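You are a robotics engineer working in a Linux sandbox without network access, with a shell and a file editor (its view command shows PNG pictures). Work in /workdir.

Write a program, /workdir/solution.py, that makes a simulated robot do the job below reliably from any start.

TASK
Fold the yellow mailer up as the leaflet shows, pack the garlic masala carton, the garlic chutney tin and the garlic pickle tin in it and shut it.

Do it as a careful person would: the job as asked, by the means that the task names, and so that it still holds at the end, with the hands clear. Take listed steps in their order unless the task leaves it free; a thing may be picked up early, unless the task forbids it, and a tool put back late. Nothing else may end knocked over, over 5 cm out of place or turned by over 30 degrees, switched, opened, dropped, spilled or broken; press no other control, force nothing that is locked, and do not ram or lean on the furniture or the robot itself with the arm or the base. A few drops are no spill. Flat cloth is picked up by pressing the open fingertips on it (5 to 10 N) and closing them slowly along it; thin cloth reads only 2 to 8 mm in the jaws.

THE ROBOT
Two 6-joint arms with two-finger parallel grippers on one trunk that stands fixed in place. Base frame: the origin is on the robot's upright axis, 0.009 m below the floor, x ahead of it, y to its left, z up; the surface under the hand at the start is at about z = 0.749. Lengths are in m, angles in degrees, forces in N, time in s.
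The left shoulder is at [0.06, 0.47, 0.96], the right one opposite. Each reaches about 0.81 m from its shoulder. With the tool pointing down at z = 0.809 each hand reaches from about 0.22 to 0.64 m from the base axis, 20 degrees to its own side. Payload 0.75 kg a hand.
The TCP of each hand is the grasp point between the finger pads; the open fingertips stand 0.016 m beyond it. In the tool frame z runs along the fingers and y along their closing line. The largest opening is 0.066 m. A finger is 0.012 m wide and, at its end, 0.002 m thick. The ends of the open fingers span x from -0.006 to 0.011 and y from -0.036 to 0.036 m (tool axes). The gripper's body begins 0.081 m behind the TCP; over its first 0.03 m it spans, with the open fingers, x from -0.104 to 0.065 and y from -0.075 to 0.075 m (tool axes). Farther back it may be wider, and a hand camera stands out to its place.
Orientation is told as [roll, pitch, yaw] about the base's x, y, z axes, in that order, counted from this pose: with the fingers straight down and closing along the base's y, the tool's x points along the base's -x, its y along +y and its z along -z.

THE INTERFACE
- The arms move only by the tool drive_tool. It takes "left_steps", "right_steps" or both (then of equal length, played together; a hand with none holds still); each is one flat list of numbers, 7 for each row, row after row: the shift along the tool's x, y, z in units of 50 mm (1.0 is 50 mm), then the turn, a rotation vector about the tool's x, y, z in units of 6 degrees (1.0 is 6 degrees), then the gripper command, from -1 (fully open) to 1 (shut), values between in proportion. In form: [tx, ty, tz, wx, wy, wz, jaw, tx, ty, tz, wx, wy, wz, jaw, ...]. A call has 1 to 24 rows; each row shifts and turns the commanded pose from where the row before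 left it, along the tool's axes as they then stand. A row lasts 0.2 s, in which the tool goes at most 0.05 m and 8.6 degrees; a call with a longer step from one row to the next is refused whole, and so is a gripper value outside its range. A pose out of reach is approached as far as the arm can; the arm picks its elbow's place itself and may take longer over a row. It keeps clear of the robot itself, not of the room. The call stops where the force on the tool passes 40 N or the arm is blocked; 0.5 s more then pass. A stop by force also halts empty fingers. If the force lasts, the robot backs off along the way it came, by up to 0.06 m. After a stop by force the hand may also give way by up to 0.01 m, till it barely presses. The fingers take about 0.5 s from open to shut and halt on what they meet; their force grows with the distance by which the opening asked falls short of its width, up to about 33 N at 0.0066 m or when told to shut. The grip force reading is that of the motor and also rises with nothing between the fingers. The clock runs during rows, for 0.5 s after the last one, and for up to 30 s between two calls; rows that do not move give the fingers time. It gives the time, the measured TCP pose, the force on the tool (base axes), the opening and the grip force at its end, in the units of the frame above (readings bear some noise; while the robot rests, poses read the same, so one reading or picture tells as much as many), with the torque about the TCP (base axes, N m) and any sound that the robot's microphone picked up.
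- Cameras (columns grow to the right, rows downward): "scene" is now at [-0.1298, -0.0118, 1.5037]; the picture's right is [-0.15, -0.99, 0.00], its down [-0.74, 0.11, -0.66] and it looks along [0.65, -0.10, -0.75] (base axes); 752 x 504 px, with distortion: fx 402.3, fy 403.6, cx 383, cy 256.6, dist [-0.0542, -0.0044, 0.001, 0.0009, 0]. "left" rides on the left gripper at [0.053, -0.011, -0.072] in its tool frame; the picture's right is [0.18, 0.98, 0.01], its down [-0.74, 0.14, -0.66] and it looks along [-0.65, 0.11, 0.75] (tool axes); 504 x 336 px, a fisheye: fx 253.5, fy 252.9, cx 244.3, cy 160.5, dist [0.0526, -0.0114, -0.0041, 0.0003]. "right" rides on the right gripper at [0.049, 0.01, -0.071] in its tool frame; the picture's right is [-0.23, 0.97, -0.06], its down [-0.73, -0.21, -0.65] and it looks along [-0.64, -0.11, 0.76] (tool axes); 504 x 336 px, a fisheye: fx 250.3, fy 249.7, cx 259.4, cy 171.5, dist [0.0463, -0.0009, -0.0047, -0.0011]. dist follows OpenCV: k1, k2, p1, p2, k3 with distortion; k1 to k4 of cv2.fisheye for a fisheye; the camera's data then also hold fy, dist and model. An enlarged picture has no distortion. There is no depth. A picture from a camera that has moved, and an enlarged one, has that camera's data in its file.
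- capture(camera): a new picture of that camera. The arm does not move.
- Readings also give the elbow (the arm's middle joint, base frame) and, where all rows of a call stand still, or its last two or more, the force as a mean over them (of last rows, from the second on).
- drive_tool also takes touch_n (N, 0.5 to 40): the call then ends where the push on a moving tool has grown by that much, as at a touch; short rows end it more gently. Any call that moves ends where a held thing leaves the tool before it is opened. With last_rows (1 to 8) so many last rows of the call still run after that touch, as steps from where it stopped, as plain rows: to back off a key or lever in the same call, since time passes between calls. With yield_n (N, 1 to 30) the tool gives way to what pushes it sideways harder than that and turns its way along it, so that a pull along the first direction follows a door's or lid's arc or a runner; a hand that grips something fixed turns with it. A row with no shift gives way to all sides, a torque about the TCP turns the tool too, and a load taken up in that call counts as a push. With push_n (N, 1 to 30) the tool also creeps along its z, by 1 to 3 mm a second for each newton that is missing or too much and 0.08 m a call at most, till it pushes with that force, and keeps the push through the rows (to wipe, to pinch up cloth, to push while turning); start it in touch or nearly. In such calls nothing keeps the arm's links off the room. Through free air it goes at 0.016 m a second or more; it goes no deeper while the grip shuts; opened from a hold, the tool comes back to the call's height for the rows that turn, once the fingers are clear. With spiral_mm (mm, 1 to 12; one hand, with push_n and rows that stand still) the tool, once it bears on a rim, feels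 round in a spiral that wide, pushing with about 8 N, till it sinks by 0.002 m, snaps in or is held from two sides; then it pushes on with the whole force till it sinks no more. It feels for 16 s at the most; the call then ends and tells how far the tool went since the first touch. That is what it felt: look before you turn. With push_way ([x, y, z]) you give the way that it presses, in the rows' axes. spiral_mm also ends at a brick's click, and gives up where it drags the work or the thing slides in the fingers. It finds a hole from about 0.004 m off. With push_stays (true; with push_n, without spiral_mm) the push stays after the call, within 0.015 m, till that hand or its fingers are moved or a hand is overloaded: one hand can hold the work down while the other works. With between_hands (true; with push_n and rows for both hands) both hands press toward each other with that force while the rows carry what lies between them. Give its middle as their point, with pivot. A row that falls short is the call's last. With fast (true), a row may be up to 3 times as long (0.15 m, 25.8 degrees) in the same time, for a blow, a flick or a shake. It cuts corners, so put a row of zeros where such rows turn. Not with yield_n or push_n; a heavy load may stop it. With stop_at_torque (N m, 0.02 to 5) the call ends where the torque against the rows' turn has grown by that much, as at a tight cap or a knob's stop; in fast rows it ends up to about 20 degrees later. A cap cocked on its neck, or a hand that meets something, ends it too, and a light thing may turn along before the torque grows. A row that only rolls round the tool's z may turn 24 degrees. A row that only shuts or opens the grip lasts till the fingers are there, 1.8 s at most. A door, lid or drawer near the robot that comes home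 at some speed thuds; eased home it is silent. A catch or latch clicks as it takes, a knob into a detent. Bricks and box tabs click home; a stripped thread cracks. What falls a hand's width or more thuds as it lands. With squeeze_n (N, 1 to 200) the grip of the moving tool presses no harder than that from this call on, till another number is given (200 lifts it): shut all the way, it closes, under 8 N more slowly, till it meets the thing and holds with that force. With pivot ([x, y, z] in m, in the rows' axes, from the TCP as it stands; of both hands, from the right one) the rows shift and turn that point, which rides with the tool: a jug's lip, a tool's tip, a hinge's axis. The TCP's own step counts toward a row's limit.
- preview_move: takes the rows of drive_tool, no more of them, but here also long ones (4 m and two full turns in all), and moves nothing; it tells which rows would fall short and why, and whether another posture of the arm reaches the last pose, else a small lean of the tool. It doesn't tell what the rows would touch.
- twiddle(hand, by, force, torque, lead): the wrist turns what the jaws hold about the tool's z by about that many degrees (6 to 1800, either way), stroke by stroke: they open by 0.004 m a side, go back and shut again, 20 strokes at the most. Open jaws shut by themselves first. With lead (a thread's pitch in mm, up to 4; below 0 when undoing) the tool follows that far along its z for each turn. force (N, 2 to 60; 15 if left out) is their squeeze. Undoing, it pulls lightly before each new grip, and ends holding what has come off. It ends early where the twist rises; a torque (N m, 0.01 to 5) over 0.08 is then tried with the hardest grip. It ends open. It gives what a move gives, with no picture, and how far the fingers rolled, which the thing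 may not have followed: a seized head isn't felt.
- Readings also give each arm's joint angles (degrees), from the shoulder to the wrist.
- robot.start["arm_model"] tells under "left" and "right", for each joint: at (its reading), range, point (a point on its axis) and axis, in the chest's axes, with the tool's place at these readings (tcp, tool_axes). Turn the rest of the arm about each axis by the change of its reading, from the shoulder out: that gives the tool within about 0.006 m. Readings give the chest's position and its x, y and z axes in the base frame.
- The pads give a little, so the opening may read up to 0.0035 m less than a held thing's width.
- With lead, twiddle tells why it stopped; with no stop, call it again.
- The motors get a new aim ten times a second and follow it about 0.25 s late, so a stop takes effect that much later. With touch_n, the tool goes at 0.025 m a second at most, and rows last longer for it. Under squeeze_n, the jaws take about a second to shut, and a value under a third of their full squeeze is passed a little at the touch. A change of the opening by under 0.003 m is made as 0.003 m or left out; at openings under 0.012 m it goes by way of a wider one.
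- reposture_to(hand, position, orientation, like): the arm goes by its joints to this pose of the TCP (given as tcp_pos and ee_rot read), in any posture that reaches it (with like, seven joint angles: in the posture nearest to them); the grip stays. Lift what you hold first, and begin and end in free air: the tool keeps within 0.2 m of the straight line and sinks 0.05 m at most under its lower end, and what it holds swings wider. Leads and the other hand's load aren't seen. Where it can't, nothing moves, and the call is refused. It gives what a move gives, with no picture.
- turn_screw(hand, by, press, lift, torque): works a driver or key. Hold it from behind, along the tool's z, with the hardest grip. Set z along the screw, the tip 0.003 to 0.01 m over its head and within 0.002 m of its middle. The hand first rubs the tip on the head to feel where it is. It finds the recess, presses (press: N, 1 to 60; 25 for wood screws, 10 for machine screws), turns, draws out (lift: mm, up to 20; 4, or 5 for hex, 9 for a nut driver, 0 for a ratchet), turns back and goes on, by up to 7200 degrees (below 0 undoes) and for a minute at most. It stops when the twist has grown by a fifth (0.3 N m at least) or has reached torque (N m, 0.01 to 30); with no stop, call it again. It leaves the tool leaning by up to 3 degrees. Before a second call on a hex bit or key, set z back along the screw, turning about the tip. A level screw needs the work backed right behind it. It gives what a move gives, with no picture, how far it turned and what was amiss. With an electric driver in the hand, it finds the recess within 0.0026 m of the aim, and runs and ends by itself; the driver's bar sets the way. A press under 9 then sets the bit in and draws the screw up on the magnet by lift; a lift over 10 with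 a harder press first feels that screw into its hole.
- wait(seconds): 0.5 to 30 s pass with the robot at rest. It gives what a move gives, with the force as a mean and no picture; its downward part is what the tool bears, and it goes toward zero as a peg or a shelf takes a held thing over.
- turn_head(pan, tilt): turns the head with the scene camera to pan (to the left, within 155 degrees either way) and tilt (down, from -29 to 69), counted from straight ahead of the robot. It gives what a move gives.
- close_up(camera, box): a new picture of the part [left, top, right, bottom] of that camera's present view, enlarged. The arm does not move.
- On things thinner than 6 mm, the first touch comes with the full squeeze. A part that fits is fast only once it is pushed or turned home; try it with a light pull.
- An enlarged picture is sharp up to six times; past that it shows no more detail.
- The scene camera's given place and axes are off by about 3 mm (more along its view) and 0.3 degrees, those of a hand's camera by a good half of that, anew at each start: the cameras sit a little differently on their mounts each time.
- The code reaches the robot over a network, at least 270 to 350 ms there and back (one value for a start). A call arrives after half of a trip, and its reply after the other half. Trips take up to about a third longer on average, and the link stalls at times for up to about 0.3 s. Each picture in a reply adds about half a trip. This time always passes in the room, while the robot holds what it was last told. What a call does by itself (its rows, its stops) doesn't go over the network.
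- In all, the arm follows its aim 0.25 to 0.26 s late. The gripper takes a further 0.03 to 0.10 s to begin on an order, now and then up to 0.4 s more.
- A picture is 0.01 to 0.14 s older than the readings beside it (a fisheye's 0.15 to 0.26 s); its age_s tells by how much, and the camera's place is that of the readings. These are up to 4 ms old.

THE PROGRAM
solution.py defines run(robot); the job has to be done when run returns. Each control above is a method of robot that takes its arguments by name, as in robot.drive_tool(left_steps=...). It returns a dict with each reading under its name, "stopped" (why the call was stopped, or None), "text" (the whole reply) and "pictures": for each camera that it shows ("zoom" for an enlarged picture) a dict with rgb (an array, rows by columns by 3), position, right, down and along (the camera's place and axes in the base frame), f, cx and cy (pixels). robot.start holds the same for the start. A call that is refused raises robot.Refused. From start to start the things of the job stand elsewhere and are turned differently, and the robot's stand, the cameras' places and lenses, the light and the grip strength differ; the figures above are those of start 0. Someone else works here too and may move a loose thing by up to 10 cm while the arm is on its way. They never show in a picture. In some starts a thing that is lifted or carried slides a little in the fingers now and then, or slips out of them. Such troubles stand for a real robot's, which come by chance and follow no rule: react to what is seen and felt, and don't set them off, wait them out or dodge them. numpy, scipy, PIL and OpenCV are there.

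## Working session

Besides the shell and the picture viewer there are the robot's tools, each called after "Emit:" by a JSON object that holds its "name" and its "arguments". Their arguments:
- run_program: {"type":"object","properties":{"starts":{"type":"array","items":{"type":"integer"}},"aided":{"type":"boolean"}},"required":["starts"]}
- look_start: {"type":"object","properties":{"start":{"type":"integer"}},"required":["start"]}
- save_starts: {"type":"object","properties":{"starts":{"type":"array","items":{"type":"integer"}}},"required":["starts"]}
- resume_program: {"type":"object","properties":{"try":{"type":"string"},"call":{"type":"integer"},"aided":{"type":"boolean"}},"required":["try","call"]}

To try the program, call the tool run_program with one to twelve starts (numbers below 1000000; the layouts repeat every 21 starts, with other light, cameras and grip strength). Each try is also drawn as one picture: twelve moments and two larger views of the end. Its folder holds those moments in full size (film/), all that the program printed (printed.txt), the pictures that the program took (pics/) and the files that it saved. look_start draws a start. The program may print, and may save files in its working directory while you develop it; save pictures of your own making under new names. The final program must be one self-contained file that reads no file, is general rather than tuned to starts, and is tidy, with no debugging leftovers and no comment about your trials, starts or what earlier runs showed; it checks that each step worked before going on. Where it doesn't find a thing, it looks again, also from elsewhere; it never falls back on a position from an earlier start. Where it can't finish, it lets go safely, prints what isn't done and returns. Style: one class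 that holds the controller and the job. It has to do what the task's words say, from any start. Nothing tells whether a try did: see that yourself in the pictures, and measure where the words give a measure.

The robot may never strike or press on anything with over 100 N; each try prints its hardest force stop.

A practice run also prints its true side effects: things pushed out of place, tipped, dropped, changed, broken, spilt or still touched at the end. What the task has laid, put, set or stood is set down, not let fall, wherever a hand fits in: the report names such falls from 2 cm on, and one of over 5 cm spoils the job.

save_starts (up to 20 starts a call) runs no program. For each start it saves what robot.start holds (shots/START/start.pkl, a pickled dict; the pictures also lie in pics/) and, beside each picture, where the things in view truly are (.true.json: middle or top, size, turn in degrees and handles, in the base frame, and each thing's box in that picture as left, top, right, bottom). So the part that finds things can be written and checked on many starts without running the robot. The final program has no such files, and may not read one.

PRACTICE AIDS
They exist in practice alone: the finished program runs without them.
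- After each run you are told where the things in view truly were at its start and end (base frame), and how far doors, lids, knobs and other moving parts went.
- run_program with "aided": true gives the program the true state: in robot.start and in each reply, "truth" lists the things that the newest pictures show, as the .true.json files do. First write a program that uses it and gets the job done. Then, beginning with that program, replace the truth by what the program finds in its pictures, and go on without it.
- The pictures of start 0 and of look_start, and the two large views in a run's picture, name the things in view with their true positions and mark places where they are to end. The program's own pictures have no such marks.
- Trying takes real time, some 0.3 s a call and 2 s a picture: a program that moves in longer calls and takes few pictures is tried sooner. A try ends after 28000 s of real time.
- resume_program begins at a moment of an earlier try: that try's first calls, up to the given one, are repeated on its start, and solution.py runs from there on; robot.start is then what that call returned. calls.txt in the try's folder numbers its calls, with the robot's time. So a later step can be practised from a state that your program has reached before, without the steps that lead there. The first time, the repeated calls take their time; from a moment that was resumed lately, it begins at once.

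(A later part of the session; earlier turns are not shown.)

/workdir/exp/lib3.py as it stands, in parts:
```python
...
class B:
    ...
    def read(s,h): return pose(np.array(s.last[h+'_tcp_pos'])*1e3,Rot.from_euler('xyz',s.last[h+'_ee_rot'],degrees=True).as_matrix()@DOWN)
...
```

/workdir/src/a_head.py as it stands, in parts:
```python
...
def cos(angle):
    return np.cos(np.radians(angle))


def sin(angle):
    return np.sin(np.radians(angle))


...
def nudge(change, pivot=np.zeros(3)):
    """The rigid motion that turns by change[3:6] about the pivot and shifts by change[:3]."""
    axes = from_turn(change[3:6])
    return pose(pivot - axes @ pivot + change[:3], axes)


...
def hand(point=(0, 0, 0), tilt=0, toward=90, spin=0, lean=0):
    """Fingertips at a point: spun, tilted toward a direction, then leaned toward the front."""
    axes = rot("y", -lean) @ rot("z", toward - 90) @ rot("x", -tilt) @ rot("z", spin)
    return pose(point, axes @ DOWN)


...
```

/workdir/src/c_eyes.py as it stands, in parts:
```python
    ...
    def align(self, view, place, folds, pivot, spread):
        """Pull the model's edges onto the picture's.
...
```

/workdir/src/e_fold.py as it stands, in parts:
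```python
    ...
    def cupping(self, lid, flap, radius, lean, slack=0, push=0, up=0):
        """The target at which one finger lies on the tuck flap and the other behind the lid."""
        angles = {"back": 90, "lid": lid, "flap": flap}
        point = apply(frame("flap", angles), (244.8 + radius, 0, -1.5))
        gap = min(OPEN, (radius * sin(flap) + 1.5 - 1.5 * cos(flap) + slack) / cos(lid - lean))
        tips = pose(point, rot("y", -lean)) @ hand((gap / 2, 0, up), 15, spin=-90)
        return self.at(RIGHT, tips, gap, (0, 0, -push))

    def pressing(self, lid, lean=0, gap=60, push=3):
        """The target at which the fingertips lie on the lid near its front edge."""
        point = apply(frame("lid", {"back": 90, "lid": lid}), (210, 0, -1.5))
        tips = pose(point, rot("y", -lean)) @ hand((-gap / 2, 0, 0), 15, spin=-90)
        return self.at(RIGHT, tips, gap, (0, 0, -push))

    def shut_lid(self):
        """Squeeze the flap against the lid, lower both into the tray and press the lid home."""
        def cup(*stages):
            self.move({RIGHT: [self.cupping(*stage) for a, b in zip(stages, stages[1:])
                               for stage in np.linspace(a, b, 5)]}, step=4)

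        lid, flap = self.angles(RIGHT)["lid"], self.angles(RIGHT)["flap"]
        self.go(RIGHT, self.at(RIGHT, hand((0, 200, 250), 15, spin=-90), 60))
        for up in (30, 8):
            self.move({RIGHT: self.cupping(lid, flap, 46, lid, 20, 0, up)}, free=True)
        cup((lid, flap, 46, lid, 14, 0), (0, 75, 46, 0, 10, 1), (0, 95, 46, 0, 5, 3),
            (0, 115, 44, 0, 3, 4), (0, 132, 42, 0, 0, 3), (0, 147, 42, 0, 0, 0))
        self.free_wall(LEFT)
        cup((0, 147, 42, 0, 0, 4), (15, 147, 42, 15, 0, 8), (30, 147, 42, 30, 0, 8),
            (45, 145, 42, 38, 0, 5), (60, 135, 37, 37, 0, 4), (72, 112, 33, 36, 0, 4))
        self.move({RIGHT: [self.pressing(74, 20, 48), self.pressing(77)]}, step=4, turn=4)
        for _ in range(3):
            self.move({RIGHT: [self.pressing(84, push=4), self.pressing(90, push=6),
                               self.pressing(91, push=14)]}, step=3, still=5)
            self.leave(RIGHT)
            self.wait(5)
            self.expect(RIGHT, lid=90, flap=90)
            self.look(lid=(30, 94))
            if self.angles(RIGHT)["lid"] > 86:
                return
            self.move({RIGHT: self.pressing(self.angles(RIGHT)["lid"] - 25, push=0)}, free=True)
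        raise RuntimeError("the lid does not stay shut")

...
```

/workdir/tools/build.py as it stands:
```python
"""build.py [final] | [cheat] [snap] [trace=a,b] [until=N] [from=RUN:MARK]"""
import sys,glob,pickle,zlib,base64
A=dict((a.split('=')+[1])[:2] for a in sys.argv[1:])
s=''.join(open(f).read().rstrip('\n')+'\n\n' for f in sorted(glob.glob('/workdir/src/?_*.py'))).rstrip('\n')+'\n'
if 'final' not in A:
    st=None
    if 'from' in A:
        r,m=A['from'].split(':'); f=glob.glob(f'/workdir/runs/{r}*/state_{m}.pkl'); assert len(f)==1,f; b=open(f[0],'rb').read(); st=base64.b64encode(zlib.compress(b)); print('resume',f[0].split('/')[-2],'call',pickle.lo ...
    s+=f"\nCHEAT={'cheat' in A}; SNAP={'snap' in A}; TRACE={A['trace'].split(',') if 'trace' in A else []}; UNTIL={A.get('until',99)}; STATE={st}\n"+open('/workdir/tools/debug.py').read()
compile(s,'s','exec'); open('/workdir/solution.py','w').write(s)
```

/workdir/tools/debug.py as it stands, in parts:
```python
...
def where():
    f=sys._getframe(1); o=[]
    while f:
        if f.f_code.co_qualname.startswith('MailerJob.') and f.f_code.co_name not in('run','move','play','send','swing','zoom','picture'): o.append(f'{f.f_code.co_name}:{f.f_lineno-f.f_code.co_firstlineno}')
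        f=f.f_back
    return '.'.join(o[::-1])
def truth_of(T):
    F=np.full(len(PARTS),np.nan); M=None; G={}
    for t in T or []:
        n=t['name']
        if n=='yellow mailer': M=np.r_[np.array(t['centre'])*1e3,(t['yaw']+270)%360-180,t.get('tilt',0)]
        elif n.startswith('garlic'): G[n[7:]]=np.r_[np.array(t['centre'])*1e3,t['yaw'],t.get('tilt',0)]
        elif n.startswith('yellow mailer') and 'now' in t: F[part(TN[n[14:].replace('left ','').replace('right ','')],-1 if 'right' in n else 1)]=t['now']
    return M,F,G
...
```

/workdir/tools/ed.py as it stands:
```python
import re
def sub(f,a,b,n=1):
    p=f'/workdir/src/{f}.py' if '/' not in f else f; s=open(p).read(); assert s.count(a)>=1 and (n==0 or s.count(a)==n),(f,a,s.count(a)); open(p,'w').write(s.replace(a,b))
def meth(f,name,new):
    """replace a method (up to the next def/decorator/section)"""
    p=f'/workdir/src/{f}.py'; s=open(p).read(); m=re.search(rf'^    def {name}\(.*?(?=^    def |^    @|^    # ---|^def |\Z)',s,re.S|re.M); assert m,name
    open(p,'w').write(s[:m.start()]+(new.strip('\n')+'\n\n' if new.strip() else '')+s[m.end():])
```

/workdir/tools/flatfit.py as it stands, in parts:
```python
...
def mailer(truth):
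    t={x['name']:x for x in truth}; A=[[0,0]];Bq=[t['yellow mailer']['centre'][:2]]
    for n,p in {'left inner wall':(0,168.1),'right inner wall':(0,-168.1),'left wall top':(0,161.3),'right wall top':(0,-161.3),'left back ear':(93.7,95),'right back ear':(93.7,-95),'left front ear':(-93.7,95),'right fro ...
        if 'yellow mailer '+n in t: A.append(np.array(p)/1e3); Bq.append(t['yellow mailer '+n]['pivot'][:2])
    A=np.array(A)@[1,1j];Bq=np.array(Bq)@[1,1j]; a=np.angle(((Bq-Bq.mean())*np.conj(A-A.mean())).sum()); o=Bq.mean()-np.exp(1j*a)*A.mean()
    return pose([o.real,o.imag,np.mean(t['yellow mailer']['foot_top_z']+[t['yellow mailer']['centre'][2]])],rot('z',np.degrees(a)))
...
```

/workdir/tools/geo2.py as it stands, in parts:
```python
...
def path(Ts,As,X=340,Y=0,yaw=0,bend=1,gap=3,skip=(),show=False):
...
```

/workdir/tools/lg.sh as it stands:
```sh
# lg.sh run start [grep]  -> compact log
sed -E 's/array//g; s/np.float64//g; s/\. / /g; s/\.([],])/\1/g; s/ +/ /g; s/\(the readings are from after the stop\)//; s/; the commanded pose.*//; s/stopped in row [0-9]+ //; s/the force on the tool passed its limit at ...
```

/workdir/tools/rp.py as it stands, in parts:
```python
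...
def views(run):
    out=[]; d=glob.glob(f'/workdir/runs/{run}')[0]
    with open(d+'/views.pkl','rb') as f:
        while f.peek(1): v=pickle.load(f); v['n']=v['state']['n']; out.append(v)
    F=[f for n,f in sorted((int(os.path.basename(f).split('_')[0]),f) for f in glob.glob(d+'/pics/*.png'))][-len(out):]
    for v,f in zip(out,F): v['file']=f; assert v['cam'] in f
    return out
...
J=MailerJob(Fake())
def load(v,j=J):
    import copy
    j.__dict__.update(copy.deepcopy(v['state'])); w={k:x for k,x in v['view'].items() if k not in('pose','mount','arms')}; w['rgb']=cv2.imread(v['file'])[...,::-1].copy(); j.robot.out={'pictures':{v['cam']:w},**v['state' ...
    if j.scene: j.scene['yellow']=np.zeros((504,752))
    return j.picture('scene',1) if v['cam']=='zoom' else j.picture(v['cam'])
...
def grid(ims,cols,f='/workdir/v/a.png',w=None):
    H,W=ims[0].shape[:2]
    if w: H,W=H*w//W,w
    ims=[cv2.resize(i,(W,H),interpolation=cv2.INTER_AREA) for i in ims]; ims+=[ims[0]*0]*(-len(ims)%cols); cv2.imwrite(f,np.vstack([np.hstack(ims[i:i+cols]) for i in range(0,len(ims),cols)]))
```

View /workdir/runs/052_start3/film.png

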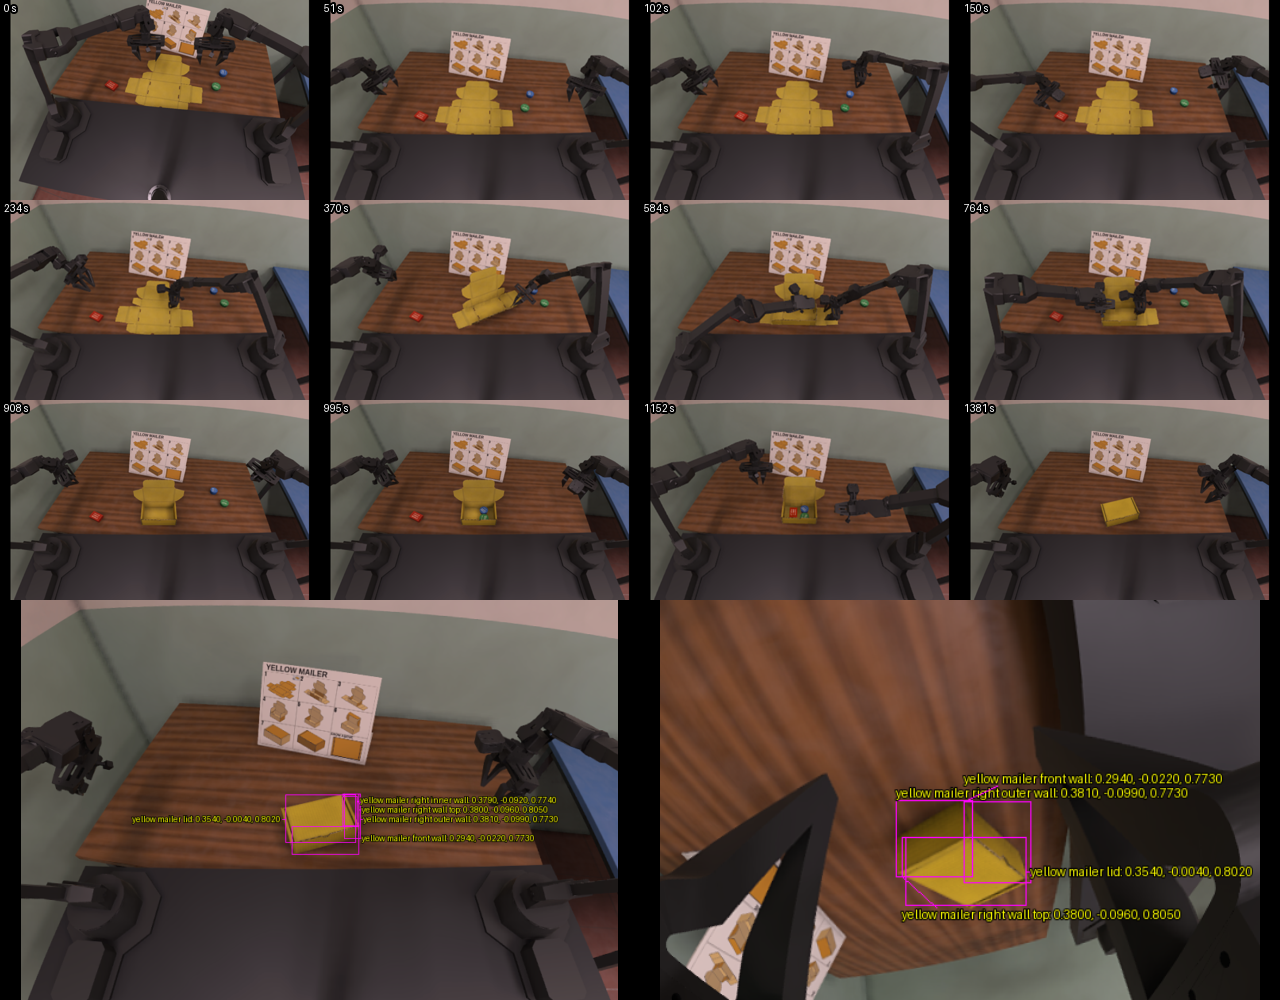

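```bash
cd /workdir && bash tools/lg.sh 052 3 '> (shut_lid|pack:7.stow:(1[89]|2[01]))' | grep -vE 'free_wall|leave' | sed -E 's/ [LR](be|fe|o|t|i|w)[0-9]+(\([0-9]+!*\))?//g; s/M\[[^]]*\]//; s/ f9[0-9](\([0-9]+\))?//' | cut -c1-130; cat > /tmp/t.py <<'E'
exec(open('/workdir/tools/rp.py').read())
V=[v for v in views('052_start3') if v['cam']=='zoom' and 'shut_lid' in v['where'] and 'free_wall' not in v['where']]
print([v['where'] for v in V])
grid([cv2.imread(v['file']) for v in V][:12],4,w=380)
E
python /tmp/t.py
```

```text
406 934s > pack:7.stow:18 r w48.9 off[-0.3 -1.4 -1.8]  err[-4.3 0.4 -1.2 0.1] b90
408 938s > pack:7.stow:21 r w48.9 off[-3.5 2.4 1.9]  err[-4.3 0.4 -1.2 0.1] b90
435 976s > pack:7.stow:18 r w52.8 off[0.9 0.6 -2.3]  err[-4.8 0.3 -1.2 0.3] b89
437 979s > pack:7.stow:21 r w52.8 off[-0.2 0.6 0.9]  err[-4.8 0.3 -1.2 0.3] b89
464 1017s > pack:7.stow:18 l w45.5 off[7.5 2.9 -3.7]  err[-4.9 0.3 -1.2 0.3] b89
466 1020s > pack:7.stow:21 l w45.5 off[2.3 1.1 -0.4]  err[-4.9 0.3 -1.2 0.3] b89
628 1305s > shut_lid:7.go:14 r w59.8 off[-2.1 -1.8 -1.8]  err[-3.1 1 -1.2 0.1] b93(90) k51
631 1310s > shut_lid:9 r w56.7 off[-2.3 0.8 -1.8]  err[-3.1 1 -1.2 0.1] b93(90) k51
633 1311s > shut_lid:9 r w56.7 off[1.2 2.6 13.7]  err[-3.1 1 -1.2 0.1] b93(90) k51
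636 1321s > shut_lid:10.cup:1 r w23.4 off[5.4 -0.4 7.2]  err[-3.1 1 -1.2 0.1] b93(90) k51(141!!) Ri
645 1340s > shut_lid:13.cup:1 r w39.8 off[7.7 -1.1 2.3]  err[-2.1 3 -1.2 0.1] b93(91) l-2(68!!) k51(127!!)
647 1344s > shut_lid:15 r w59.8 off[6.6 -1.5 1.7]  err[1.9 4 -1.2 0.1] b93 l-2(73!!) k51(102!!)(97!
649 1348s > shut_lid:17 r w59.5 off[4.4 -2.8 -1.3]  err[1.9 4 -1.2 0.1] b93 l-2(91!!) k51(90!!)(97!
['shut_lid:7.go:14', 'shut_lid:9', 'shut_lid:9', 'shut_lid:10.cup:1', 'shut_lid:13.cup:1', 'shut_lid:15', 'shut_lid:17', 'shut_lid:19.leave:4', 'shut_lid:19.leave:5', 'shut_lid:22.look:11']
```

View /workdir/v/a.png

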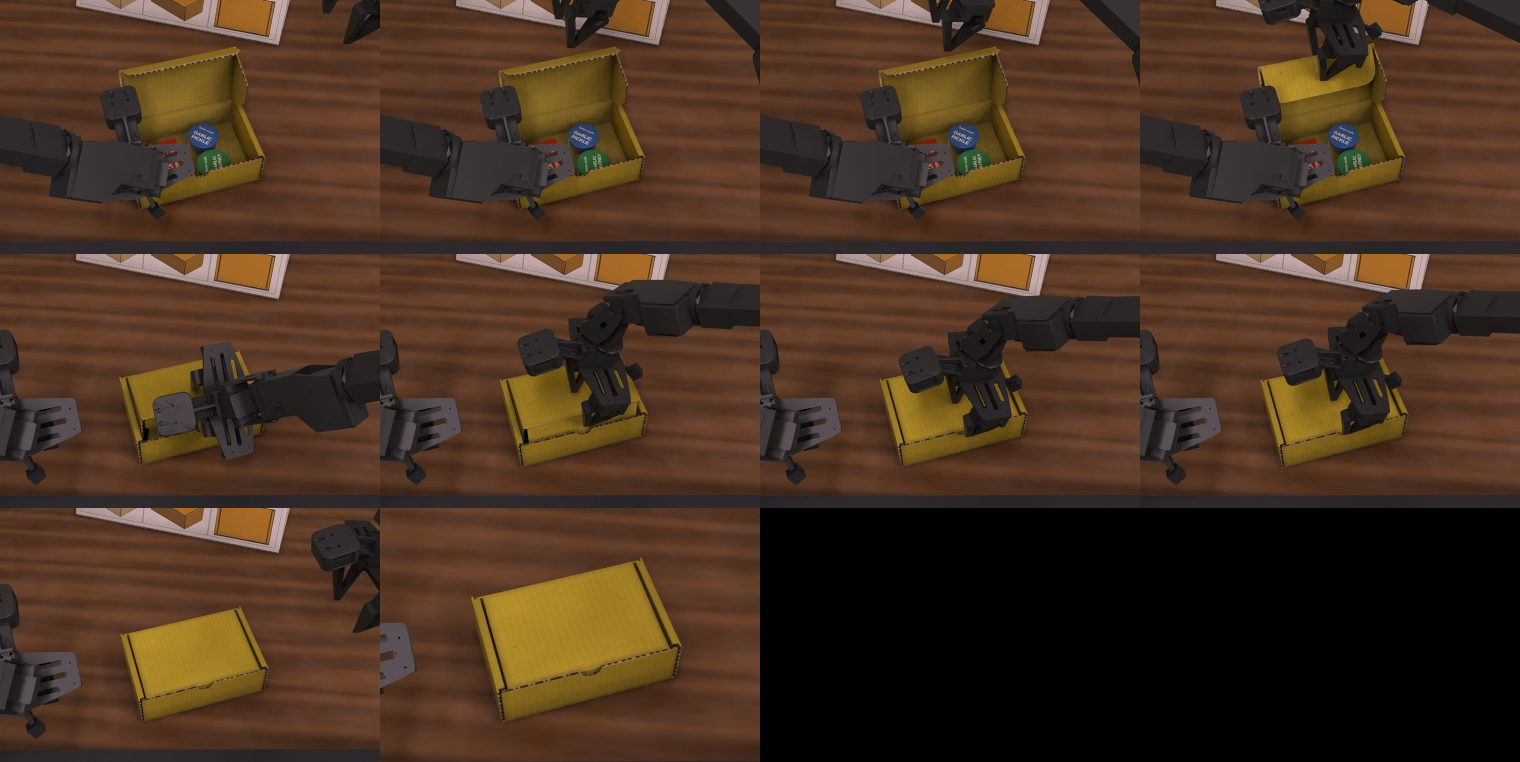

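```bash
cd /workdir && cat > /tmp/e.py <<'E'
import sys; sys.path.insert(0,'tools')
from ed import *
sub('e_fold','(244.8 + radius, 0, -1.5)','(244.8 + radius, 20, -1.5)')
sub('e_fold','hand((gap / 2, 0, up), 15, spin=-90)','hand((gap / 2, 0, up), 21, spin=-90)')
sub('e_fold','(210, 0, -1.5)','(210, 20, -1.5)')
sub('e_fold','hand((-gap / 2, 0, 0), 15, spin=-90)','hand((-gap / 2, 0, 0), 18, spin=-90)')
sub('e_fold','hand((0, 200, 250), 15, spin=-90)','hand((0, 200, 250), 21, spin=-90)')
E
python /tmp/e.py; export OMP_NUM_THREADS=1; python tools/dry.py "[3]" card | tr '|' '\n' | grep -E 'shut|stow|pack' ; python tools/build.py cheat trace=lift_edge,roll_side,stow,shut_lid; cat > tools/met.py <<'E'
exec(open('/workdir/tools/rp.py').read())
rng=np.random.default_rng(1)
for run,st in (('052_start3',4),('051_start8',5)):
  for v in [v for v in views(run) if v['cam']=='zoom' and 'look:' in v['where']][::-1][::st][::-1]:
    w=load(v); M,F,G=truth_of(v['truth']); ok=~np.isnan(F); J.folds[ok]=F[ok]
    sp=np.r_[8,8,0,0,0,3,0,np.where(abs(J.folds[1:])>4,4,1.5)]
    P,Fo,m,_=J.align(w,J.mailer,J.folds,J.mailer[:3,3],sp); o=[]
    for d in (8,12,16,20,25,30,45,60):
        a=rng.uniform(0,360); Q=nudge(np.r_[d*cos(a),d*sin(a),0,0,0,rng.normal()*1],P[:3,3])@P
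        p,f,mm,_=J.align(w,Q,J.folds,Q[:3,3],sp); e=norm((p-P)[:3,3]); o.append('ok' if e<2.5 else f'{mm:.2f}/{e:.0f}')
    print(v['where'][:22],f'{m:.2f}',*o)
E
(python tools/met.py > /tmp/met.txt 2>&1 &)
```

```text
 shut_lid.cup r fing-llid -1,r cam-lflap 2,r sing 10 
 shut_lid r sing 11
```

Emit:
{"name": "run_program", "arguments": {"starts": [14,5,11,4], "aided": true}}

```text
start 14: the program ran to its end; ended at 857 s after 361 calls; force stops 3, the hardest at 51 N; side effects: none; picture: runs/053_start14/film.png
truly, at the start (base frame, m): yellow mailer middle [0.278, 0.023, 0.732], turned -59.0 degrees; garlic masala carton middle [0.43, 0.392, 0.741], turned 89.0 degrees; yellow mailer inside top [0.281, 0.025, 0.733], turned -59.0 degrees; garlic chutney tin middle [0.212, -0.271, 0.74], turned 117.0 degrees; garlic pickle tin middle [0.38, -0.308, 0.743], turned -135.0 degrees; yellow mailer back wall middle [0.358, 0.071, 0.732], turned to -0.0 degrees (shut 90.0, open 0.0); yellow mailer left back ear middle [0.294, 0.175, 0.732], turned to 0.0 degrees (shut 90.0, open 0.0); yellow mailer lid middle [0.436, 0.117, 0.732], turned to -0.0 degrees (shut 90.0, open 0.0); yellow mailer left lid wing middle [0.381, 0.213, 0.732], turned to 0.0 degrees (shut 90.0, open 0.0); yellow mailer left outer wall middle [0.211, 0.135, 0.732], turned to 0.0 degrees (shut 90.0, open 0.0); yellow mailer left wall top middle [0.194, 0.165, 0.732], turned to 0.0 degrees (shut 90.0, open 0.0); yellow mailer right back ear middle [0.419, -0.036, 0.732], turned to 0.0 degrees (shut 90.0, open 0.0); yellow mailer right lid wing middle [0.493, 0.022, 0.732], turned to 0.0 degrees (shut 90.0, open 0.0); yellow mailer right wall top middle [0.361, -0.119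, 0.732], turned to 0.0 degrees (shut 90.0, open 0.0); yellow mailer right inner wall middle [0.379, -0.148, 0.732], turned to 0.0 degrees (shut 90.0, open 0.0); yellow mailer right front ear middle [0.261, -0.129, 0.732], turned to -0.0 degrees (shut 90.0, open 0.0)
truly, at the end (base frame, m): yellow mailer middle [0.342, 0.024, 0.732], turned -95.0 degrees; garlic masala carton middle [0.43, 0.392, 0.741], turned 89.0 degrees; yellow mailer inside top [0.346, 0.024, 0.734], turned -95.0 degrees; garlic chutney tin middle [0.302, -0.485, 0.74], turned 82.0 degrees; garlic pickle tin middle [0.433, -0.426, 0.743], turned -135.0 degrees; yellow mailer right inner wall middle [0.325, -0.174, 0.732], turned to -0.1 degrees (shut 90.0, open 0.0); yellow mailer right lid wing middle [0.419, -0.093, 0.853], turned to -1.5 degrees (shut 90.0, open 0.0); yellow mailer right wall top middle [0.328, -0.14, 0.732], turned to 0.8 degrees (shut 90.0, open 0.0); yellow mailer left wall top middle [0.354, 0.171, 0.776], turned to 28.8 degrees (shut 90.0, open 0.0); yellow mailer left lid wing middle [0.437, 0.127, 0.853], turned to 0.1 degrees (shut 90.0, open 0.0); yellow mailer left inner wall middle [0.352, 0.15, 0.801], turned to 66.8 degrees (shut 90.0, open 0.0); yellow mailer right back ear middle [0.374, -0.082, 0.767], turned to 73.2 degrees (shut 90.0, open 0.0); yellow mailer right outer wall middle [0.331, -0.106, 0.732], turned to -0.0 degrees (shut 90.0, open 0.0); yellow mailer right front ear middle [0.294, -0.072, 0.766], turned to 80.3 degrees (shut 90.0, open 0.0); yellow mailer left outer wall middle [0.352, 0.146, 0.752], turned to 40.0 degrees (shut 90.0, open 0.0); yellow mailer left back ear middle [0.39, 0.12, 0.767], turned to 80.0 degrees (shut 90.0, open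 0.0)
truly, parts that move: yellow mailer back wall turns from 90 (shut) to 0 (open) degrees: -0 at the start, -0 to 144.4 on the way, 79.2 at the end; yellow mailer left back ear turns from 90 (shut) to 0 (open) degrees: 0 at the start, -22.7 to 134.8 on the way, 80 at the end; yellow mailer lid turns from 90 (shut) to 0 (open) degrees: -0 at the start, -6.9 to 0.2 on the way, -1.2 at the end; yellow mailer left lid wing turns from 90 (shut) to 0 (open) degrees: 0 at the start, 0 to 0.1 on the way, 0.1 at the end; yellow mailer left outer wall turns from 90 (shut) to 0 (open) degrees: 0 at the start, -1.8 to 90.5 on the way, 40 at the end; yellow mailer left wall top turns from 90 (shut) to 0 (open) degrees: 0 at the start, 0 to 59.2 on the way, 28.8 at the end; yellow mailer right back ear turns from 90 (shut) to 0 (open) degrees: 0 at the start, -8 to 134.2 on the way, 73.2 at the end; yellow mailer right lid wing turns from 90 (shut) to 0 (open) degrees: 0 at the start, -1.6 to 0.1 on the way, -1.5 at the end
Stopped: the left inner wall's tabs do not click home. Not done: 7, 8, 9, 10, 11, 12, 13, 14, 15, 16.

start 5: the program ran to its end; ended at 767 s after 321 calls; force stops 3, the hardest at 56 N; side effects: none; picture: runs/053_start5/film.png
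truly, at the start (base frame, m): yellow mailer middle [0.316, -0.103, 0.733], turned -108.0 degrees; garlic masala carton middle [0.422, -0.447, 0.741], turned -122.0 degrees; yellow mailer inside top [0.32, -0.105, 0.734], turned -108.0 degrees; garlic chutney tin middle [0.625, 0.207, 0.742], turned -135.0 degrees; garlic pickle tin middle [0.241, -0.396, 0.743], turned 140.0 degrees; yellow mailer left front ear middle [0.267, 0.041, 0.733], turned to -0.0 degrees (shut 90.0, open 0.0); yellow mailer left outer wall middle [0.356, 0.02, 0.733], turned to 0.0 degrees (shut 90.0, open 0.0); yellow mailer front wall middle [0.228, -0.075, 0.733], turned to 0.0 degrees (shut 90.0, open 0.0); yellow mailer left wall top middle [0.367, 0.053, 0.733], turned to 0.0 degrees (shut 90.0, open 0.0); yellow mailer left inner wall middle [0.378, 0.086, 0.733], turned to 0.0 degrees (shut 90.0, open 0.0); yellow mailer left back ear middle [0.441, -0.015, 0.733], turned to 0.0 degrees (shut 90.0, open 0.0); yellow mailer back wall middle [0.405, -0.132, 0.733], turned to -0.0 degrees (shut 90.0, open 0.0); yellow mailer right front ear middle [0.192, -0.192, 0.733], turned to -0.0 degrees (shut 90.0, open 0.0); yellow mailer right outer wall middle [0.277, -0.227, 0.733], turned to 0.0 degrees (shut 90.0, open 0.0); yellow mailer left lid wing middle [0.527, -0.055, 0.733], turned to 0.0 degrees (shut 90.0, open 0.0); yellow mailer right back ear middle [0.366, -0.248, 0.733], turned to 0.0 degrees (shut 90.0, open 0.0)
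truly, at the end (base frame, m): yellow mailer middle [0.344, -0.053, 0.733], turned -86.0 degrees; garlic masala carton middle [0.422, -0.447, 0.741], turned -122.0 degrees; yellow mailer inside top [0.348, -0.052, 0.734], turned -86.0 degrees; garlic chutney tin middle [0.619, 0.289, 0.742], turned -135.0 degrees; garlic pickle tin middle [0.241, -0.396, 0.743], turned 140.0 degrees; yellow mailer right lid wing middle [0.431, -0.157, 0.855], turned to 0.4 degrees (shut 90.0, open 0.0); yellow mailer right wall top middle [0.354, -0.191, 0.785], turned to 28.4 degrees (shut 90.0, open 0.0); yellow mailer right inner wall middle [0.352, -0.165, 0.803], turned to 71.7 degrees (shut 90.0, open 0.0); yellow mailer left inner wall middle [0.329, 0.146, 0.733], turned to -0.1 degrees (shut 90.0, open 0.0); yellow mailer left lid wing middle [0.416, 0.063, 0.855], turned to -1.5 degrees (shut 90.0, open 0.0); yellow mailer right outer wall middle [0.352, -0.171, 0.757], turned to 50.8 degrees (shut 90.0, open 0.0); yellow mailer left wall top middle [0.332, 0.112, 0.733], turned to 0.9 degrees (shut 90.0, open 0.0); yellow mailer right back ear middle [0.39, -0.149, 0.767], turned to 80.6 degrees (shut 90.0, open 0.0); yellow mailer right front ear middle [0.309, -0.155, 0.769], turned to 80.7 degrees (shut 90.0, open 0.0); yellow mailer left outer wall middle [0.334, 0.077, 0.733], turned to 0.0 degrees (shut 90.0, open 0.0); yellow mailer tuck flap middle [0.438, -0.046, 0.941], turned to -0.0 degrees (shut 90.0, open 0.0)
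truly, parts that move: yellow mailer left front ear turns from 90 (shut) to 0 (open) degrees: -0 at the start, -23.1 to 135.2 on the way, 78.6 at the end; yellow mailer left outer wall turns from 90 (shut) to 0 (open) degrees: 0 at the start, -0.9 to 2.1 on the way, 0 at the end; yellow mailer front wall turns from 90 (shut) to 0 (open) degrees: 0 at the start, 0 to 143 on the way, 76 at the end; yellow mailer left wall top turns from 90 (shut) to 0 (open) degrees: 0 at the start, 0 to 1.1 on the way, 0.9 at the end; yellow mailer left inner wall turns from 90 (shut) to 0 (open) degrees: 0 at the start, -0.1 to 0 on the way, -0.1 at the end; yellow mailer left back ear turns from 90 (shut) to 0 (open) degrees: 0 at the start, -14.4 to 134.1 on the way, 78.9 at the end; yellow mailer back wall turns from 90 (shut) to 0 (open) degrees: -0 at the start, -0 to 142.9 on the way, 82.1 at the end; yellow mailer right front ear turns from 90 (shut) to 0 (open) degrees: -0 at the start, -14.2 to 135.5 on the way, 80.7 at the end
Stopped: the right inner wall's tabs do not click home. Not done: 7, 8, 9, 10, 11, 12, 13, 14, 15, 16.

start 11: the program ran to its end; ended at 848 s after 360 calls; force stops 3, the hardest at 53 N; side effects: none; picture: runs/053_start11/film.png
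truly, at the start (base frame, m): yellow mailer middle [0.335, 0.018, 0.733], turned -54.0 degrees; garlic masala carton middle [0.313, 0.273, 0.742], turned -149.0 degrees; yellow mailer inside top [0.338, 0.021, 0.735], turned -54.0 degrees; garlic chutney tin middle [0.483, -0.38, 0.742], turned -126.0 degrees; garlic pickle tin middle [0.673, -0.207, 0.743], turned -45.0 degrees; yellow mailer back wall middle [0.41, 0.074, 0.733], turned to -0.0 degrees (shut 90.0, open 0.0); yellow mailer left back ear middle [0.336, 0.171, 0.733], turned to 0.0 degrees (shut 90.0, open 0.0); yellow mailer lid middle [0.484, 0.128, 0.733], turned to -0.0 degrees (shut 90.0, open 0.0); yellow mailer left lid wing middle [0.419, 0.217, 0.733], turned to 0.0 degrees (shut 90.0, open 0.0); yellow mailer left outer wall middle [0.258, 0.123, 0.733], turned to 0.0 degrees (shut 90.0, open 0.0); yellow mailer left wall top middle [0.237, 0.151, 0.733], turned to 0.0 degrees (shut 90.0, open 0.0); yellow mailer right inner wall middle [0.453, -0.142, 0.733], turned to 0.0 degrees (shut 90.0, open 0.0); yellow mailer tuck flap middle [0.554, 0.18, 0.733], turned to -0.0 degrees (shut 90.0, open 0.0); yellow mailer right front ear middle [0.334, -0.135, 0.733], turned to -0.0 degrees (shut 90.0, open 0.0); yellow mailer right back ear middle [0.482, -0.026, 0.733], turned to 0.0 degrees (shut 90.0, open 0.0); yellow mailer right lid wing middle [0.55, 0.04, 0.733], turned to 0.0 degrees (shut 90.0, open 0.0)
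truly, at the end (base frame, m): yellow mailer middle [0.354, 0.027, 0.733], turned -90.0 degrees; garlic masala carton middle [0.31, 0.369, 0.742], turned -149.0 degrees; yellow mailer inside top [0.358, 0.027, 0.735], turned -90.0 degrees; garlic chutney tin middle [0.446, -0.46, 0.742], turned -136.0 degrees; garlic pickle tin middle [0.674, -0.295, 0.743], turned -45.0 degrees; yellow mailer right inner wall middle [0.356, -0.172, 0.735], turned to 0.4 degrees (shut 90.0, open 0.0); yellow mailer right lid wing middle [0.436, -0.083, 0.855], turned to -1.3 degrees (shut 90.0, open 0.0); yellow mailer left lid wing middle [0.434, 0.138, 0.856], turned to 0.2 degrees (shut 90.0, open 0.0); yellow mailer right wall top middle [0.355, -0.138, 0.734], turned to 1.2 degrees (shut 90.0, open 0.0); yellow mailer left wall top middle [0.353, 0.174, 0.777], turned to 31.0 degrees (shut 90.0, open 0.0); yellow mailer left inner wall middle [0.354, 0.151, 0.8], turned to 70.7 degrees (shut 90.0, open 0.0); yellow mailer right outer wall middle [0.355, -0.103, 0.733], turned to 0.3 degrees (shut 90.0, open 0.0); yellow mailer right front ear middle [0.311, -0.076, 0.769], turned to 74.0 degrees (shut 90.0, open 0.0); yellow mailer right back ear middle [0.395, -0.077, 0.767], turned to 69.6 degrees (shut 90.0, open 0.0); yellow mailer left outer wall middle [0.354, 0.15, 0.754], turned to 40.5 degrees (shut 90.0, open 0.0); yellow mailer left back ear middle [0.393, 0.127, 0.767], turned to 80.7 degrees (shut 90.0, open 0.0)
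truly, parts that move: yellow mailer back wall turns from 90 (shut) to 0 (open) degrees: -0 at the start, -0 to 141.5 on the way, 81.8 at the end; yellow mailer left back ear turns from 90 (shut) to 0 (open) degrees: 0 at the start, -19.2 to 135.4 on the way, 80.7 at the end; yellow mailer lid turns from 90 (shut) to 0 (open) degrees: -0 at the start, -10.2 to 0.3 on the way, -1.1 at the end; yellow mailer left lid wing turns from 90 (shut) to 0 (open) degrees: 0 at the start, 0 to 0.2 on the way, 0.2 at the end; yellow mailer left outer wall turns from 90 (shut) to 0 (open) degrees: 0 at the start, -0.2 to 90.5 on the way, 40.5 at the end; yellow mailer left wall top turns from 90 (shut) to 0 (open) degrees: 0 at the start, 0 to 60.1 on the way, 31 at the end; yellow mailer right inner wall turns from 90 (shut) to 0 (open) degrees: 0 at the start, -0.1 to 0.4 on the way, 0.4 at the end; yellow mailer tuck flap turns from 90 (shut) to 0 (open) degrees: -0 at the start, -0 to -0 on the way, -0 at the end
Stopped: the left inner wall's tabs do not click home. Not done: 7, 8, 9, 10, 11, 12, 13, 14, 15, 16.

start 4: the program ran to its end; ended at 1245 s after 539 calls; force stops 0; side effects: none; picture: runs/053_start4/film.png
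truly, at the start (base frame, m): yellow mailer middle [0.305, 0.143, 0.736], turned -79.0 degrees; garlic masala carton middle [0.401, -0.194, 0.744], turned -89.0 degrees; yellow mailer inside top [0.308, 0.144, 0.737], turned -79.0 degrees; garlic chutney tin middle [0.572, -0.171, 0.745], turned 99.0 degrees; garlic pickle tin middle [0.368, 0.451, 0.747], turned -88.0 degrees; yellow mailer right inner wall middle [0.344, -0.053, 0.736], turned to 0.0 degrees (shut 90.0, open 0.0); yellow mailer right wall top middle [0.337, -0.019, 0.736], turned to 0.0 degrees (shut 90.0, open 0.0); yellow mailer left lid wing middle [0.465, 0.287, 0.736], turned to 0.0 degrees (shut 90.0, open 0.0); yellow mailer right front ear middle [0.239, 0.005, 0.736], turned to -0.0 degrees (shut 90.0, open 0.0); yellow mailer right outer wall middle [0.33, 0.015, 0.736], turned to 0.0 degrees (shut 90.0, open 0.0); yellow mailer left back ear middle [0.37, 0.281, 0.736], turned to 0.0 degrees (shut 90.0, open 0.0); yellow mailer left inner wall middle [0.265, 0.338, 0.736], turned to 0.0 degrees (shut 90.0, open 0.0); yellow mailer left wall top middle [0.272, 0.304, 0.736], turned to 0.0 degrees (shut 90.0, open 0.0); yellow mailer right back ear middle [0.418, 0.041, 0.736], turned to 0.0 degrees (shut 90.0, open 0.0); yellow mailer left outer wall middle [0.279, 0.27, 0.736], turned to 0.0 degrees (shut 90.0, open 0.0); yellow mailer front wall middle [0.214, 0.125, 0.736], turned to 0.0 degrees (shut 90.0, open 0.0)
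truly, at the end (base frame, m): yellow mailer middle [0.342, 0.001, 0.736], turned -75.0 degrees; garlic pickle tin middle [0.382, -0.019, 0.75], turned -134.0 degrees; yellow mailer right wall top middle [0.366, -0.091, 0.799], turned to 92.9 degrees (shut 90.0, open 0.0); yellow mailer right front ear middle [0.333, -0.099, 0.766], turned to 89.5 degrees (shut 90.0, open 0.0); yellow mailer right outer wall middle [0.367, -0.094, 0.768], turned to 89.6 degrees (shut 90.0, open 0.0); yellow mailer right lid wing middle [0.364, -0.083, 0.773], turned to 89.0 degrees (shut 90.0, open 0.0); yellow mailer right inner wall middle [0.365, -0.087, 0.768], turned to 86.4 degrees (shut 90.0, open 0.0); yellow mailer front wall middle [0.282, -0.015, 0.767], turned to 89.2 degrees (shut 90.0, open 0.0); yellow mailer tuck flap middle [0.285, -0.014, 0.766], turned to 90.5 degrees (shut 90.0, open 0.0); yellow mailer lid middle [0.342, 0.001, 0.797], turned to 90.9 degrees (shut 90.0, open 0.0)
truly, parts that move: yellow mailer right inner wall turns from 90 (shut) to 0 (open) degrees: 0 at the start, -0.1 to 107.9 on the way, 86.4 at the end; yellow mailer right wall top turns from 90 (shut) to 0 (open) degrees: 0 at the start, 0 to 95 on the way, 92.9 at the end; yellow mailer left lid wing turns from 90 (shut) to 0 (open) degrees: 0 at the start, 0 to 146.1 on the way, 89.1 at the end; yellow mailer right front ear turns from 90 (shut) to 0 (open) degrees: -0 at the start, -23.6 to 135.7 on the way, 89.5 at the end; yellow mailer right outer wall turns from 90 (shut) to 0 (open) degrees: 0 at the start, -0.7 to 90.4 on the way, 89.6 at the end; yellow mailer left back ear turns from 90 (shut) to 0 (open) degrees: 0 at the start, -22.7 to 134.5 on the way, 89.5 at the end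; yellow mailer left inner wall turns from 90 (shut) to 0 (open) degrees: 0 at the start, -0.6 to 109.8 on the way, 89.1 at the end; yellow mailer left wall top turns from 90 (shut) to 0 (open) degrees: 0 at the start, 0 to 98.1 on the way, 90.2 at the end
```

```bash
cd /workdir; for s in 14 5 11 4; do echo == $s; W=190 bash tools/lg.sh 053 $s 'roll_side|crease_side:1[0-9]' | head -19; done
```

```text
== 14
311 734s look crease_side:13 True met0.86 M[341.5 -3.3 731.9 -0.5] err[-2.5 2.7 -0.1 -0.5] b79 f84 k3 Lbe81 Rbe80 Lfe81 Rfe83(81) Lo47 Lt28(7!!) Li0(22!!)
312 738s > roll_side:6 r w27.9 off[-1.6 -0.9 -2 ] 
313 738s look roll_side:10 True met0.89 M[340.6 -4.7 731.9 -0.4] err[-3.4 3.3 -0.1 -0.4] b79 f84 k3(-0) Lbe81 Rbe80 Lfe82 Rfe82 Lo48 Lt6 Li21
314 740s > roll_side:11.gather:18 r w63.2 off[2.5 -0.5 0.2] 
315 741s > roll_side:11.gather:19 r w63.2 off[1.7 -1.7 1.3] 
316 743s > roll_side:11.gather:20 r w62.6 off[2.4 -1.3 2.9] 
317 744s > roll_side:11.gather:22 r w53.0 off[2.2 -1.7 4.1] 
318 746s > roll_side:11.gather:22 r w44.2 off[1.6 -0.3 4.7] 
319 751s > roll_side:14.go:14 l w61.9 off[-1.9 1.1 -3.1] 
320 752s > roll_side:15 l w61.9 off[-1.7 1.4 -1.6] 
322 764s > roll_side:18 l w23.1 off[-1.3 -0.8 -1.6] 
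323 766s > roll_side:23 l w8.2 off[-1.2 0.6 -4.4] 
324 768s > roll_side:25 l w8.2 off[-1.9 0.5 2.4] 
325 770s > roll_side:28 l w8.2 off[-2.6 1.1 -3.6] 
326 771s > roll_side:29 l w26.2 off[-2.4 1.3 -3 ] 
327 773s > roll_side:30 l w26.2 off[0.3 3.1 -3.7] 
328 774s > roll_side:31 l w0.0 off[0.7 2.8 -2.5] 
329 779s > roll_side:32 l w0.0 off[0.2 2.5 1.9] 
330 782s > roll_side:33 l w0.0 off[-0 1.2 -2.4] 
== 5
273 646s look crease_side:13 True met0.85 M[337.3 -0.8 736.8 0.7] err[2.3 -0.8 3.8 -0.3] b77 f83 Lbe80 Rbe81 Lfe81 Rfe82 Ro48 Rt25(5!!) Ri0(20!!)
274 650s > roll_side:6 l w27.8 off[-2.2 0.5 -1.6] 
275 650s look roll_side:10 True met0.87 M[336.3 0.6 736.8 0.6] err[2.3 -0.4 3.8 -0.4] b77 f83 Lbe80 Rbe81 Lfe81 Rfe82(81) Ro49 Rt5 Ri19
276 652s > roll_side:11.gather:18 l w64.8 off[-0.4 -0.1 0.1] 
277 653s > roll_side:11.gather:19 l w64.8 off[-1.8 0.2 -0.9] 
278 656s > roll_side:11.gather:20 l w63.6 off[1.2 -0.3 2.6] 
279 657s > roll_side:11.gather:22 l w51.1 off[0.9 0.9 3.4] 
280 658s > roll_side:11.gather:22 l w41.1 off[1 -0.8 4.3] 
281 663s > roll_side:14.go:14 r w61.8 off[-1.9 -0.5 -1.1] 
282 664s > roll_side:15 r w61.8 off[-3 -0.1 -2.7] 
284 676s > roll_side:18 r w22.9 off[-0.8 3.6 1 ] 
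285 678s > roll_side:23 r w8.1 off[-0.6 1.4 -1.8] 
286 680s > roll_side:25 r w8.1 off[-0.1 1 5.3] 
287 682s > roll_side:28 r w8.1 off[-1.3 0.8 -0.5] 
288 683s > roll_side:29 r w26.3 off[-1.5 -0.1 -0.2] 
289 685s > roll_side:30 r w26.3 off[-0.4 -2.6 -1.4] 
290 686s > roll_side:31 r w0.0 off[-0.2 -1.4 0.2] 
291 691s > roll_side:32 r w0.0 off[2.1 -2.1 3.1] 
292 694s > roll_side:33 r w0.0 off[0.5 -1.2 -1.8] 
== 11
311 722s look crease_side:13 True met0.89 M[339.1 -3.4 736.4 -1.3] err[-1.9 7.6 3.4 -0.3] b78 f84 k3 Lbe81 Rbe80 Lfe82 Rfe83(80) Lo49 Lt22(3!!) Li0(20!!)
312 726s > roll_side:6 r w27.9 off[-1.1 -1.7 -1.9] 
313 726s look roll_side:10 True met0.92 M[337 -6 736.4 -1.1] err[-2 8 3.4 -0.1] b77 f84 k3 Lbe81 Rbe80 Lfe82 Rfe81 Lo51 Lt3 Li19(20)
314 728s > roll_side:11.gather:18 r w63.6 off[-0.7 -1.5 -1.3] 
315 729s > roll_side:11.gather:19 r w63.6 off[0.2 0.4 0.5] 
316 731s > roll_side:11.gather:20 r w62.1 off[1.4 0.1 3.2] 
317 733s > roll_side:11.gather:22 r w51.2 off[1.3 -0.1 4 ] 
318 734s > roll_side:11.gather:22 r w42.2 off[1.1 1.8 5 ] 
319 739s > roll_side:14.go:14 l w62.1 off[1.1 0.1 -0.6] 
320 740s > roll_side:15 l w62.1 off[-0.4 0.7 0.3] 
322 !! roll_side:18 (left hand): the held thing left the tool
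323 754s > roll_side:18 l w21.4 off[-1.2 -1.6 2 ] 
324 756s > roll_side:23 l w8.5 off[-0.4 0.9 0.7] 
325 758s > roll_side:25 l w8.3 off[-2.8 0.9 3.2] 
326 760s > roll_side:28 l w8.3 off[-2.3 1.6 -0.6] 
327 761s > roll_side:29 l w26.5 off[-1.4 0.1 3.1] 
328 763s > roll_side:30 l w24.5 off[-1.5 -2.1 2.2] 
329 765s > roll_side:31 l w12.2 off[-1.9 -1.3 2.7] 
330 770s > roll_side:32 l w8.0 off[-19.5 6.3 -23 ] 
== 4
293 672s look crease_side:13 True met0.86 M[343.3 -1.9 736.4 -0.4] err[5.3 -2.9 0.4 0.6] b79 f84 Lbe81 Rbe80 Lfe82 Rfe83(81) Lo48 Lt28(22) Li0(7!!)
294 675s > roll_side:6 r w27.7 off[-2.1 -1 -1 ] 
295 675s look roll_side:10 True met0.90 M[342.1 -3.8 736.4 -0.4] err[5.1 -2.8 0.4 0.6] b79 f84 Lbe81 Rbe80 Lfe82 Rfe81 Lo48 Lt25(22) Li3(7)
296 677s > roll_side:11.gather:18 r w64.0 off[0.7 -1.1 1.4] 
297 678s > roll_side:11.gather:19 r w64.0 off[0.4 -2 0.4] 
298 681s > roll_side:11.gather:20 r w62.8 off[2.2 0.3 4.2] 
299 682s > roll_side:11.gather:22 r w53.0 off[2.4 1.2 5.4] 
300 683s > roll_side:11.gather:22 r w44.1 off[1.8 2.6 5.6] 
301 688s > roll_side:14.go:14 l w62.0 off[0 0.6 -0.2] 
302 689s > roll_side:15 l w62.0 off[-0.7 1.2 0.2] 
304 701s > roll_side:18 l w24.2 off[-4.5 -5.2 2.5] 
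305 703s > roll_side:23 l w8.6 off[-4.3 -2.2 1 ] 
306 !! roll_side:25 None click, click 
306 705s > roll_side:25 l w8.2 off[-4 -2.2 5.7] 
307 707s > roll_side:28 l w8.2 off[-4.7 -2 -0.1] 
308 710s > roll_side:29 l w26.1 off[-4.8 -2.1 -0.2] 
309 711s > roll_side:30 l w26.1 off[-4.9 1.4 -6.5] 
310 712s > roll_side:31 l w0.0 off[-4.9 1.5 -5.5] 
311 717s > roll_side:32 l w0.0 off[0.3 -0.1 2.8] 
```

```bash
cd /workdir && for s in 14 5 11 4; do echo == $s; W=150 bash tools/lg.sh 053 $s 'look.*lift_edge|FAILED|CHEAT' | sed -E 's/err\[[^]]*\]//'; done; cat /tmp/met.txt
```

```text
== 14
112 205s look raise_wall:13.lift_edge:32 True met1.00 M[275.7 26.1 731.9 30.4]  
121 222s look raise_wall:13.lift_edge:32 True met1.00 M[275.5 27.1 731.9 30.1]  Lbe26
160 327s look raise_wall:13.lift_edge:32 True met0.98 M[404.3 -70 731.9 25.4]  b85 Lbe3 Rbe-8
169 344s look raise_wall:13.lift_edge:32 True met0.94 M[404.8 -69.8 731.9 25.6]  b85 Lbe3 Rbe-8 Rfe10
177 362s look raise_wall:13.lift_edge:32 True met0.97 M[404.7 -69.8 731.9 25.5]  b85 Lbe3 Rbe-8 Rfe29
297 696s look crease_side:6.lift_edge:32 True met0.91 M[342.6 -3.1 731.9 -1 ]  b81 f87 k3 Lbe81 Rbe80 Lfe82 Rfe83(81) Lo3 Lt1(9!
== 5
91 150s look raise_wall:13.lift_edge:32 True met1.00 M[320 -102.4 736.8 -17.7]  Rbe28
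130 256s look raise_wall:13.lift_edge:32 True met0.93 M[410.6 72.1 736.8 -25.8]  b83 Rbe4
139 273s look raise_wall:13.lift_edge:32 True met0.92 M[410.1 71.7 736.8 -25.7]  b83 Rbe4 Lfe28(30)
259 609s look crease_side:6.lift_edge:32 True met0.88 M[337.9 -0.8 736.8 1 ]  b78 f86 Lbe80 Rbe81 Lfe81 Rfe82(81) Rt1(7!!) Ri34(29
== 11
130 225s look raise_wall:13.lift_edge:32 True met0.99 M[333.6 26.4 736.4 36.5]  Lbe26
169 328s look raise_wall:13.lift_edge:32 True met0.90 M[399.4 -73.5 736.4 23 ]  b83 Lbe3 Rfe6
177 346s look raise_wall:13.lift_edge:32 True met0.92 M[399.4 -73.7 736.4 23 ]  b83 Lbe3 Rfe31
297 684s look crease_side:6.lift_edge:32 True met0.90 M[339.9 -3.3 736.4 -1.7]  b79 f88 k3 Lbe81 Rbe80 Lfe82 Rfe83(80) Lo3 Lt1(5)
== 4
103 165s look raise_wall:13.lift_edge:32 True met0.99 M[310.1 137.7 736.4 11.7]  Lbe26
143 270s look raise_wall:13.lift_edge:32 True met0.97 M[410.6 -69.6 736.4 27.1]  b84 Lbe3 Rbe-8
152 287s look raise_wall:13.lift_edge:32 True met0.93 M[410.8 -69.3 736.4 27.2]  b84 Lbe3 Rbe-8 Rfe12(11)
160 304s look raise_wall:13.lift_edge:32 True met0.96 M[411.3 -68.6 736.4 27.5]  b84 Lbe3 Rbe-7 Rfe30(34)
279 635s look crease_side:6.lift_edge:32 True met0.88 M[343.8 -1.7 736.4 -0.6]  b80 f88 Lbe81 Rbe80 Lfe82 Rfe83(81) Lo3 Lt1(22!!)
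335 768s look crease_side:6.lift_edge:32 True met0.85 M[351 -4 736.4 -0.9]  b88 f90 Lbe91(90) Rbe80 Lfe90 Rfe76 Lo89 Ro3 Lt88(90) Rt1
529 1222s LOOK FAILED shut_lid:22 met0.56 M[354.9 4.9 736.4 15.4]  b92 f91 l90 k90 Lw88 Rw87(89) Lbe98 Rbe91 Lfe88(90) Rfe89 Lo89
pack:7.stow:25.look:11 0.80 ok ok ok ok ok ok 0.08/59 0.08/64
fold_wing:1.relocate:7 0.71 ok ok ok ok ok 0.19/32 0.17/61 0.11/66
fold_wing:8.look:11 0.63 ok ok ok ok 0.31/17 0.36/14 0.28/36 0.18/57
fold_wing:2.grab_wall: 0.79 ok ok ok ok ok ok 0.26/42 0.08/62
shut_lid:22.look:11 0.59 ok ok 0.58/12 0.32/7 0.13/21 0.26/36 0.18/39 0.09/64
survey:7.calibrate:15. 1.00 ok ok ok ok ok ok 0.11/58 0.08/74
raise_wall:13.lift_edg 1.00 ok ok ok ok ok ok 0.57/5 0.14/61
raise_wall:13.lift_edg 0.93 ok ok ok ok ok ok ok 0.11/84
fold_ears:16.look:11 0.89 ok ok ok ok 0.55/33 0.52/8 0.16/31 0.15/58
fold_ears:16.look:11 0.92 ok ok ok ok 0.48/10 ok 0.16/51 0.10/63
roll_side:10.look:11 0.88 ok ok ok 0.51/29 ok 0.16/27 0.18/38 0.17/55
crease_side:13.look:11 0.82 ok ok ok ok ok ok 0.12/40 0.12/55
pack:27.look:11 0.77 ok ok ok ok ok 0.33/12 0.27/40 0.13/43
```

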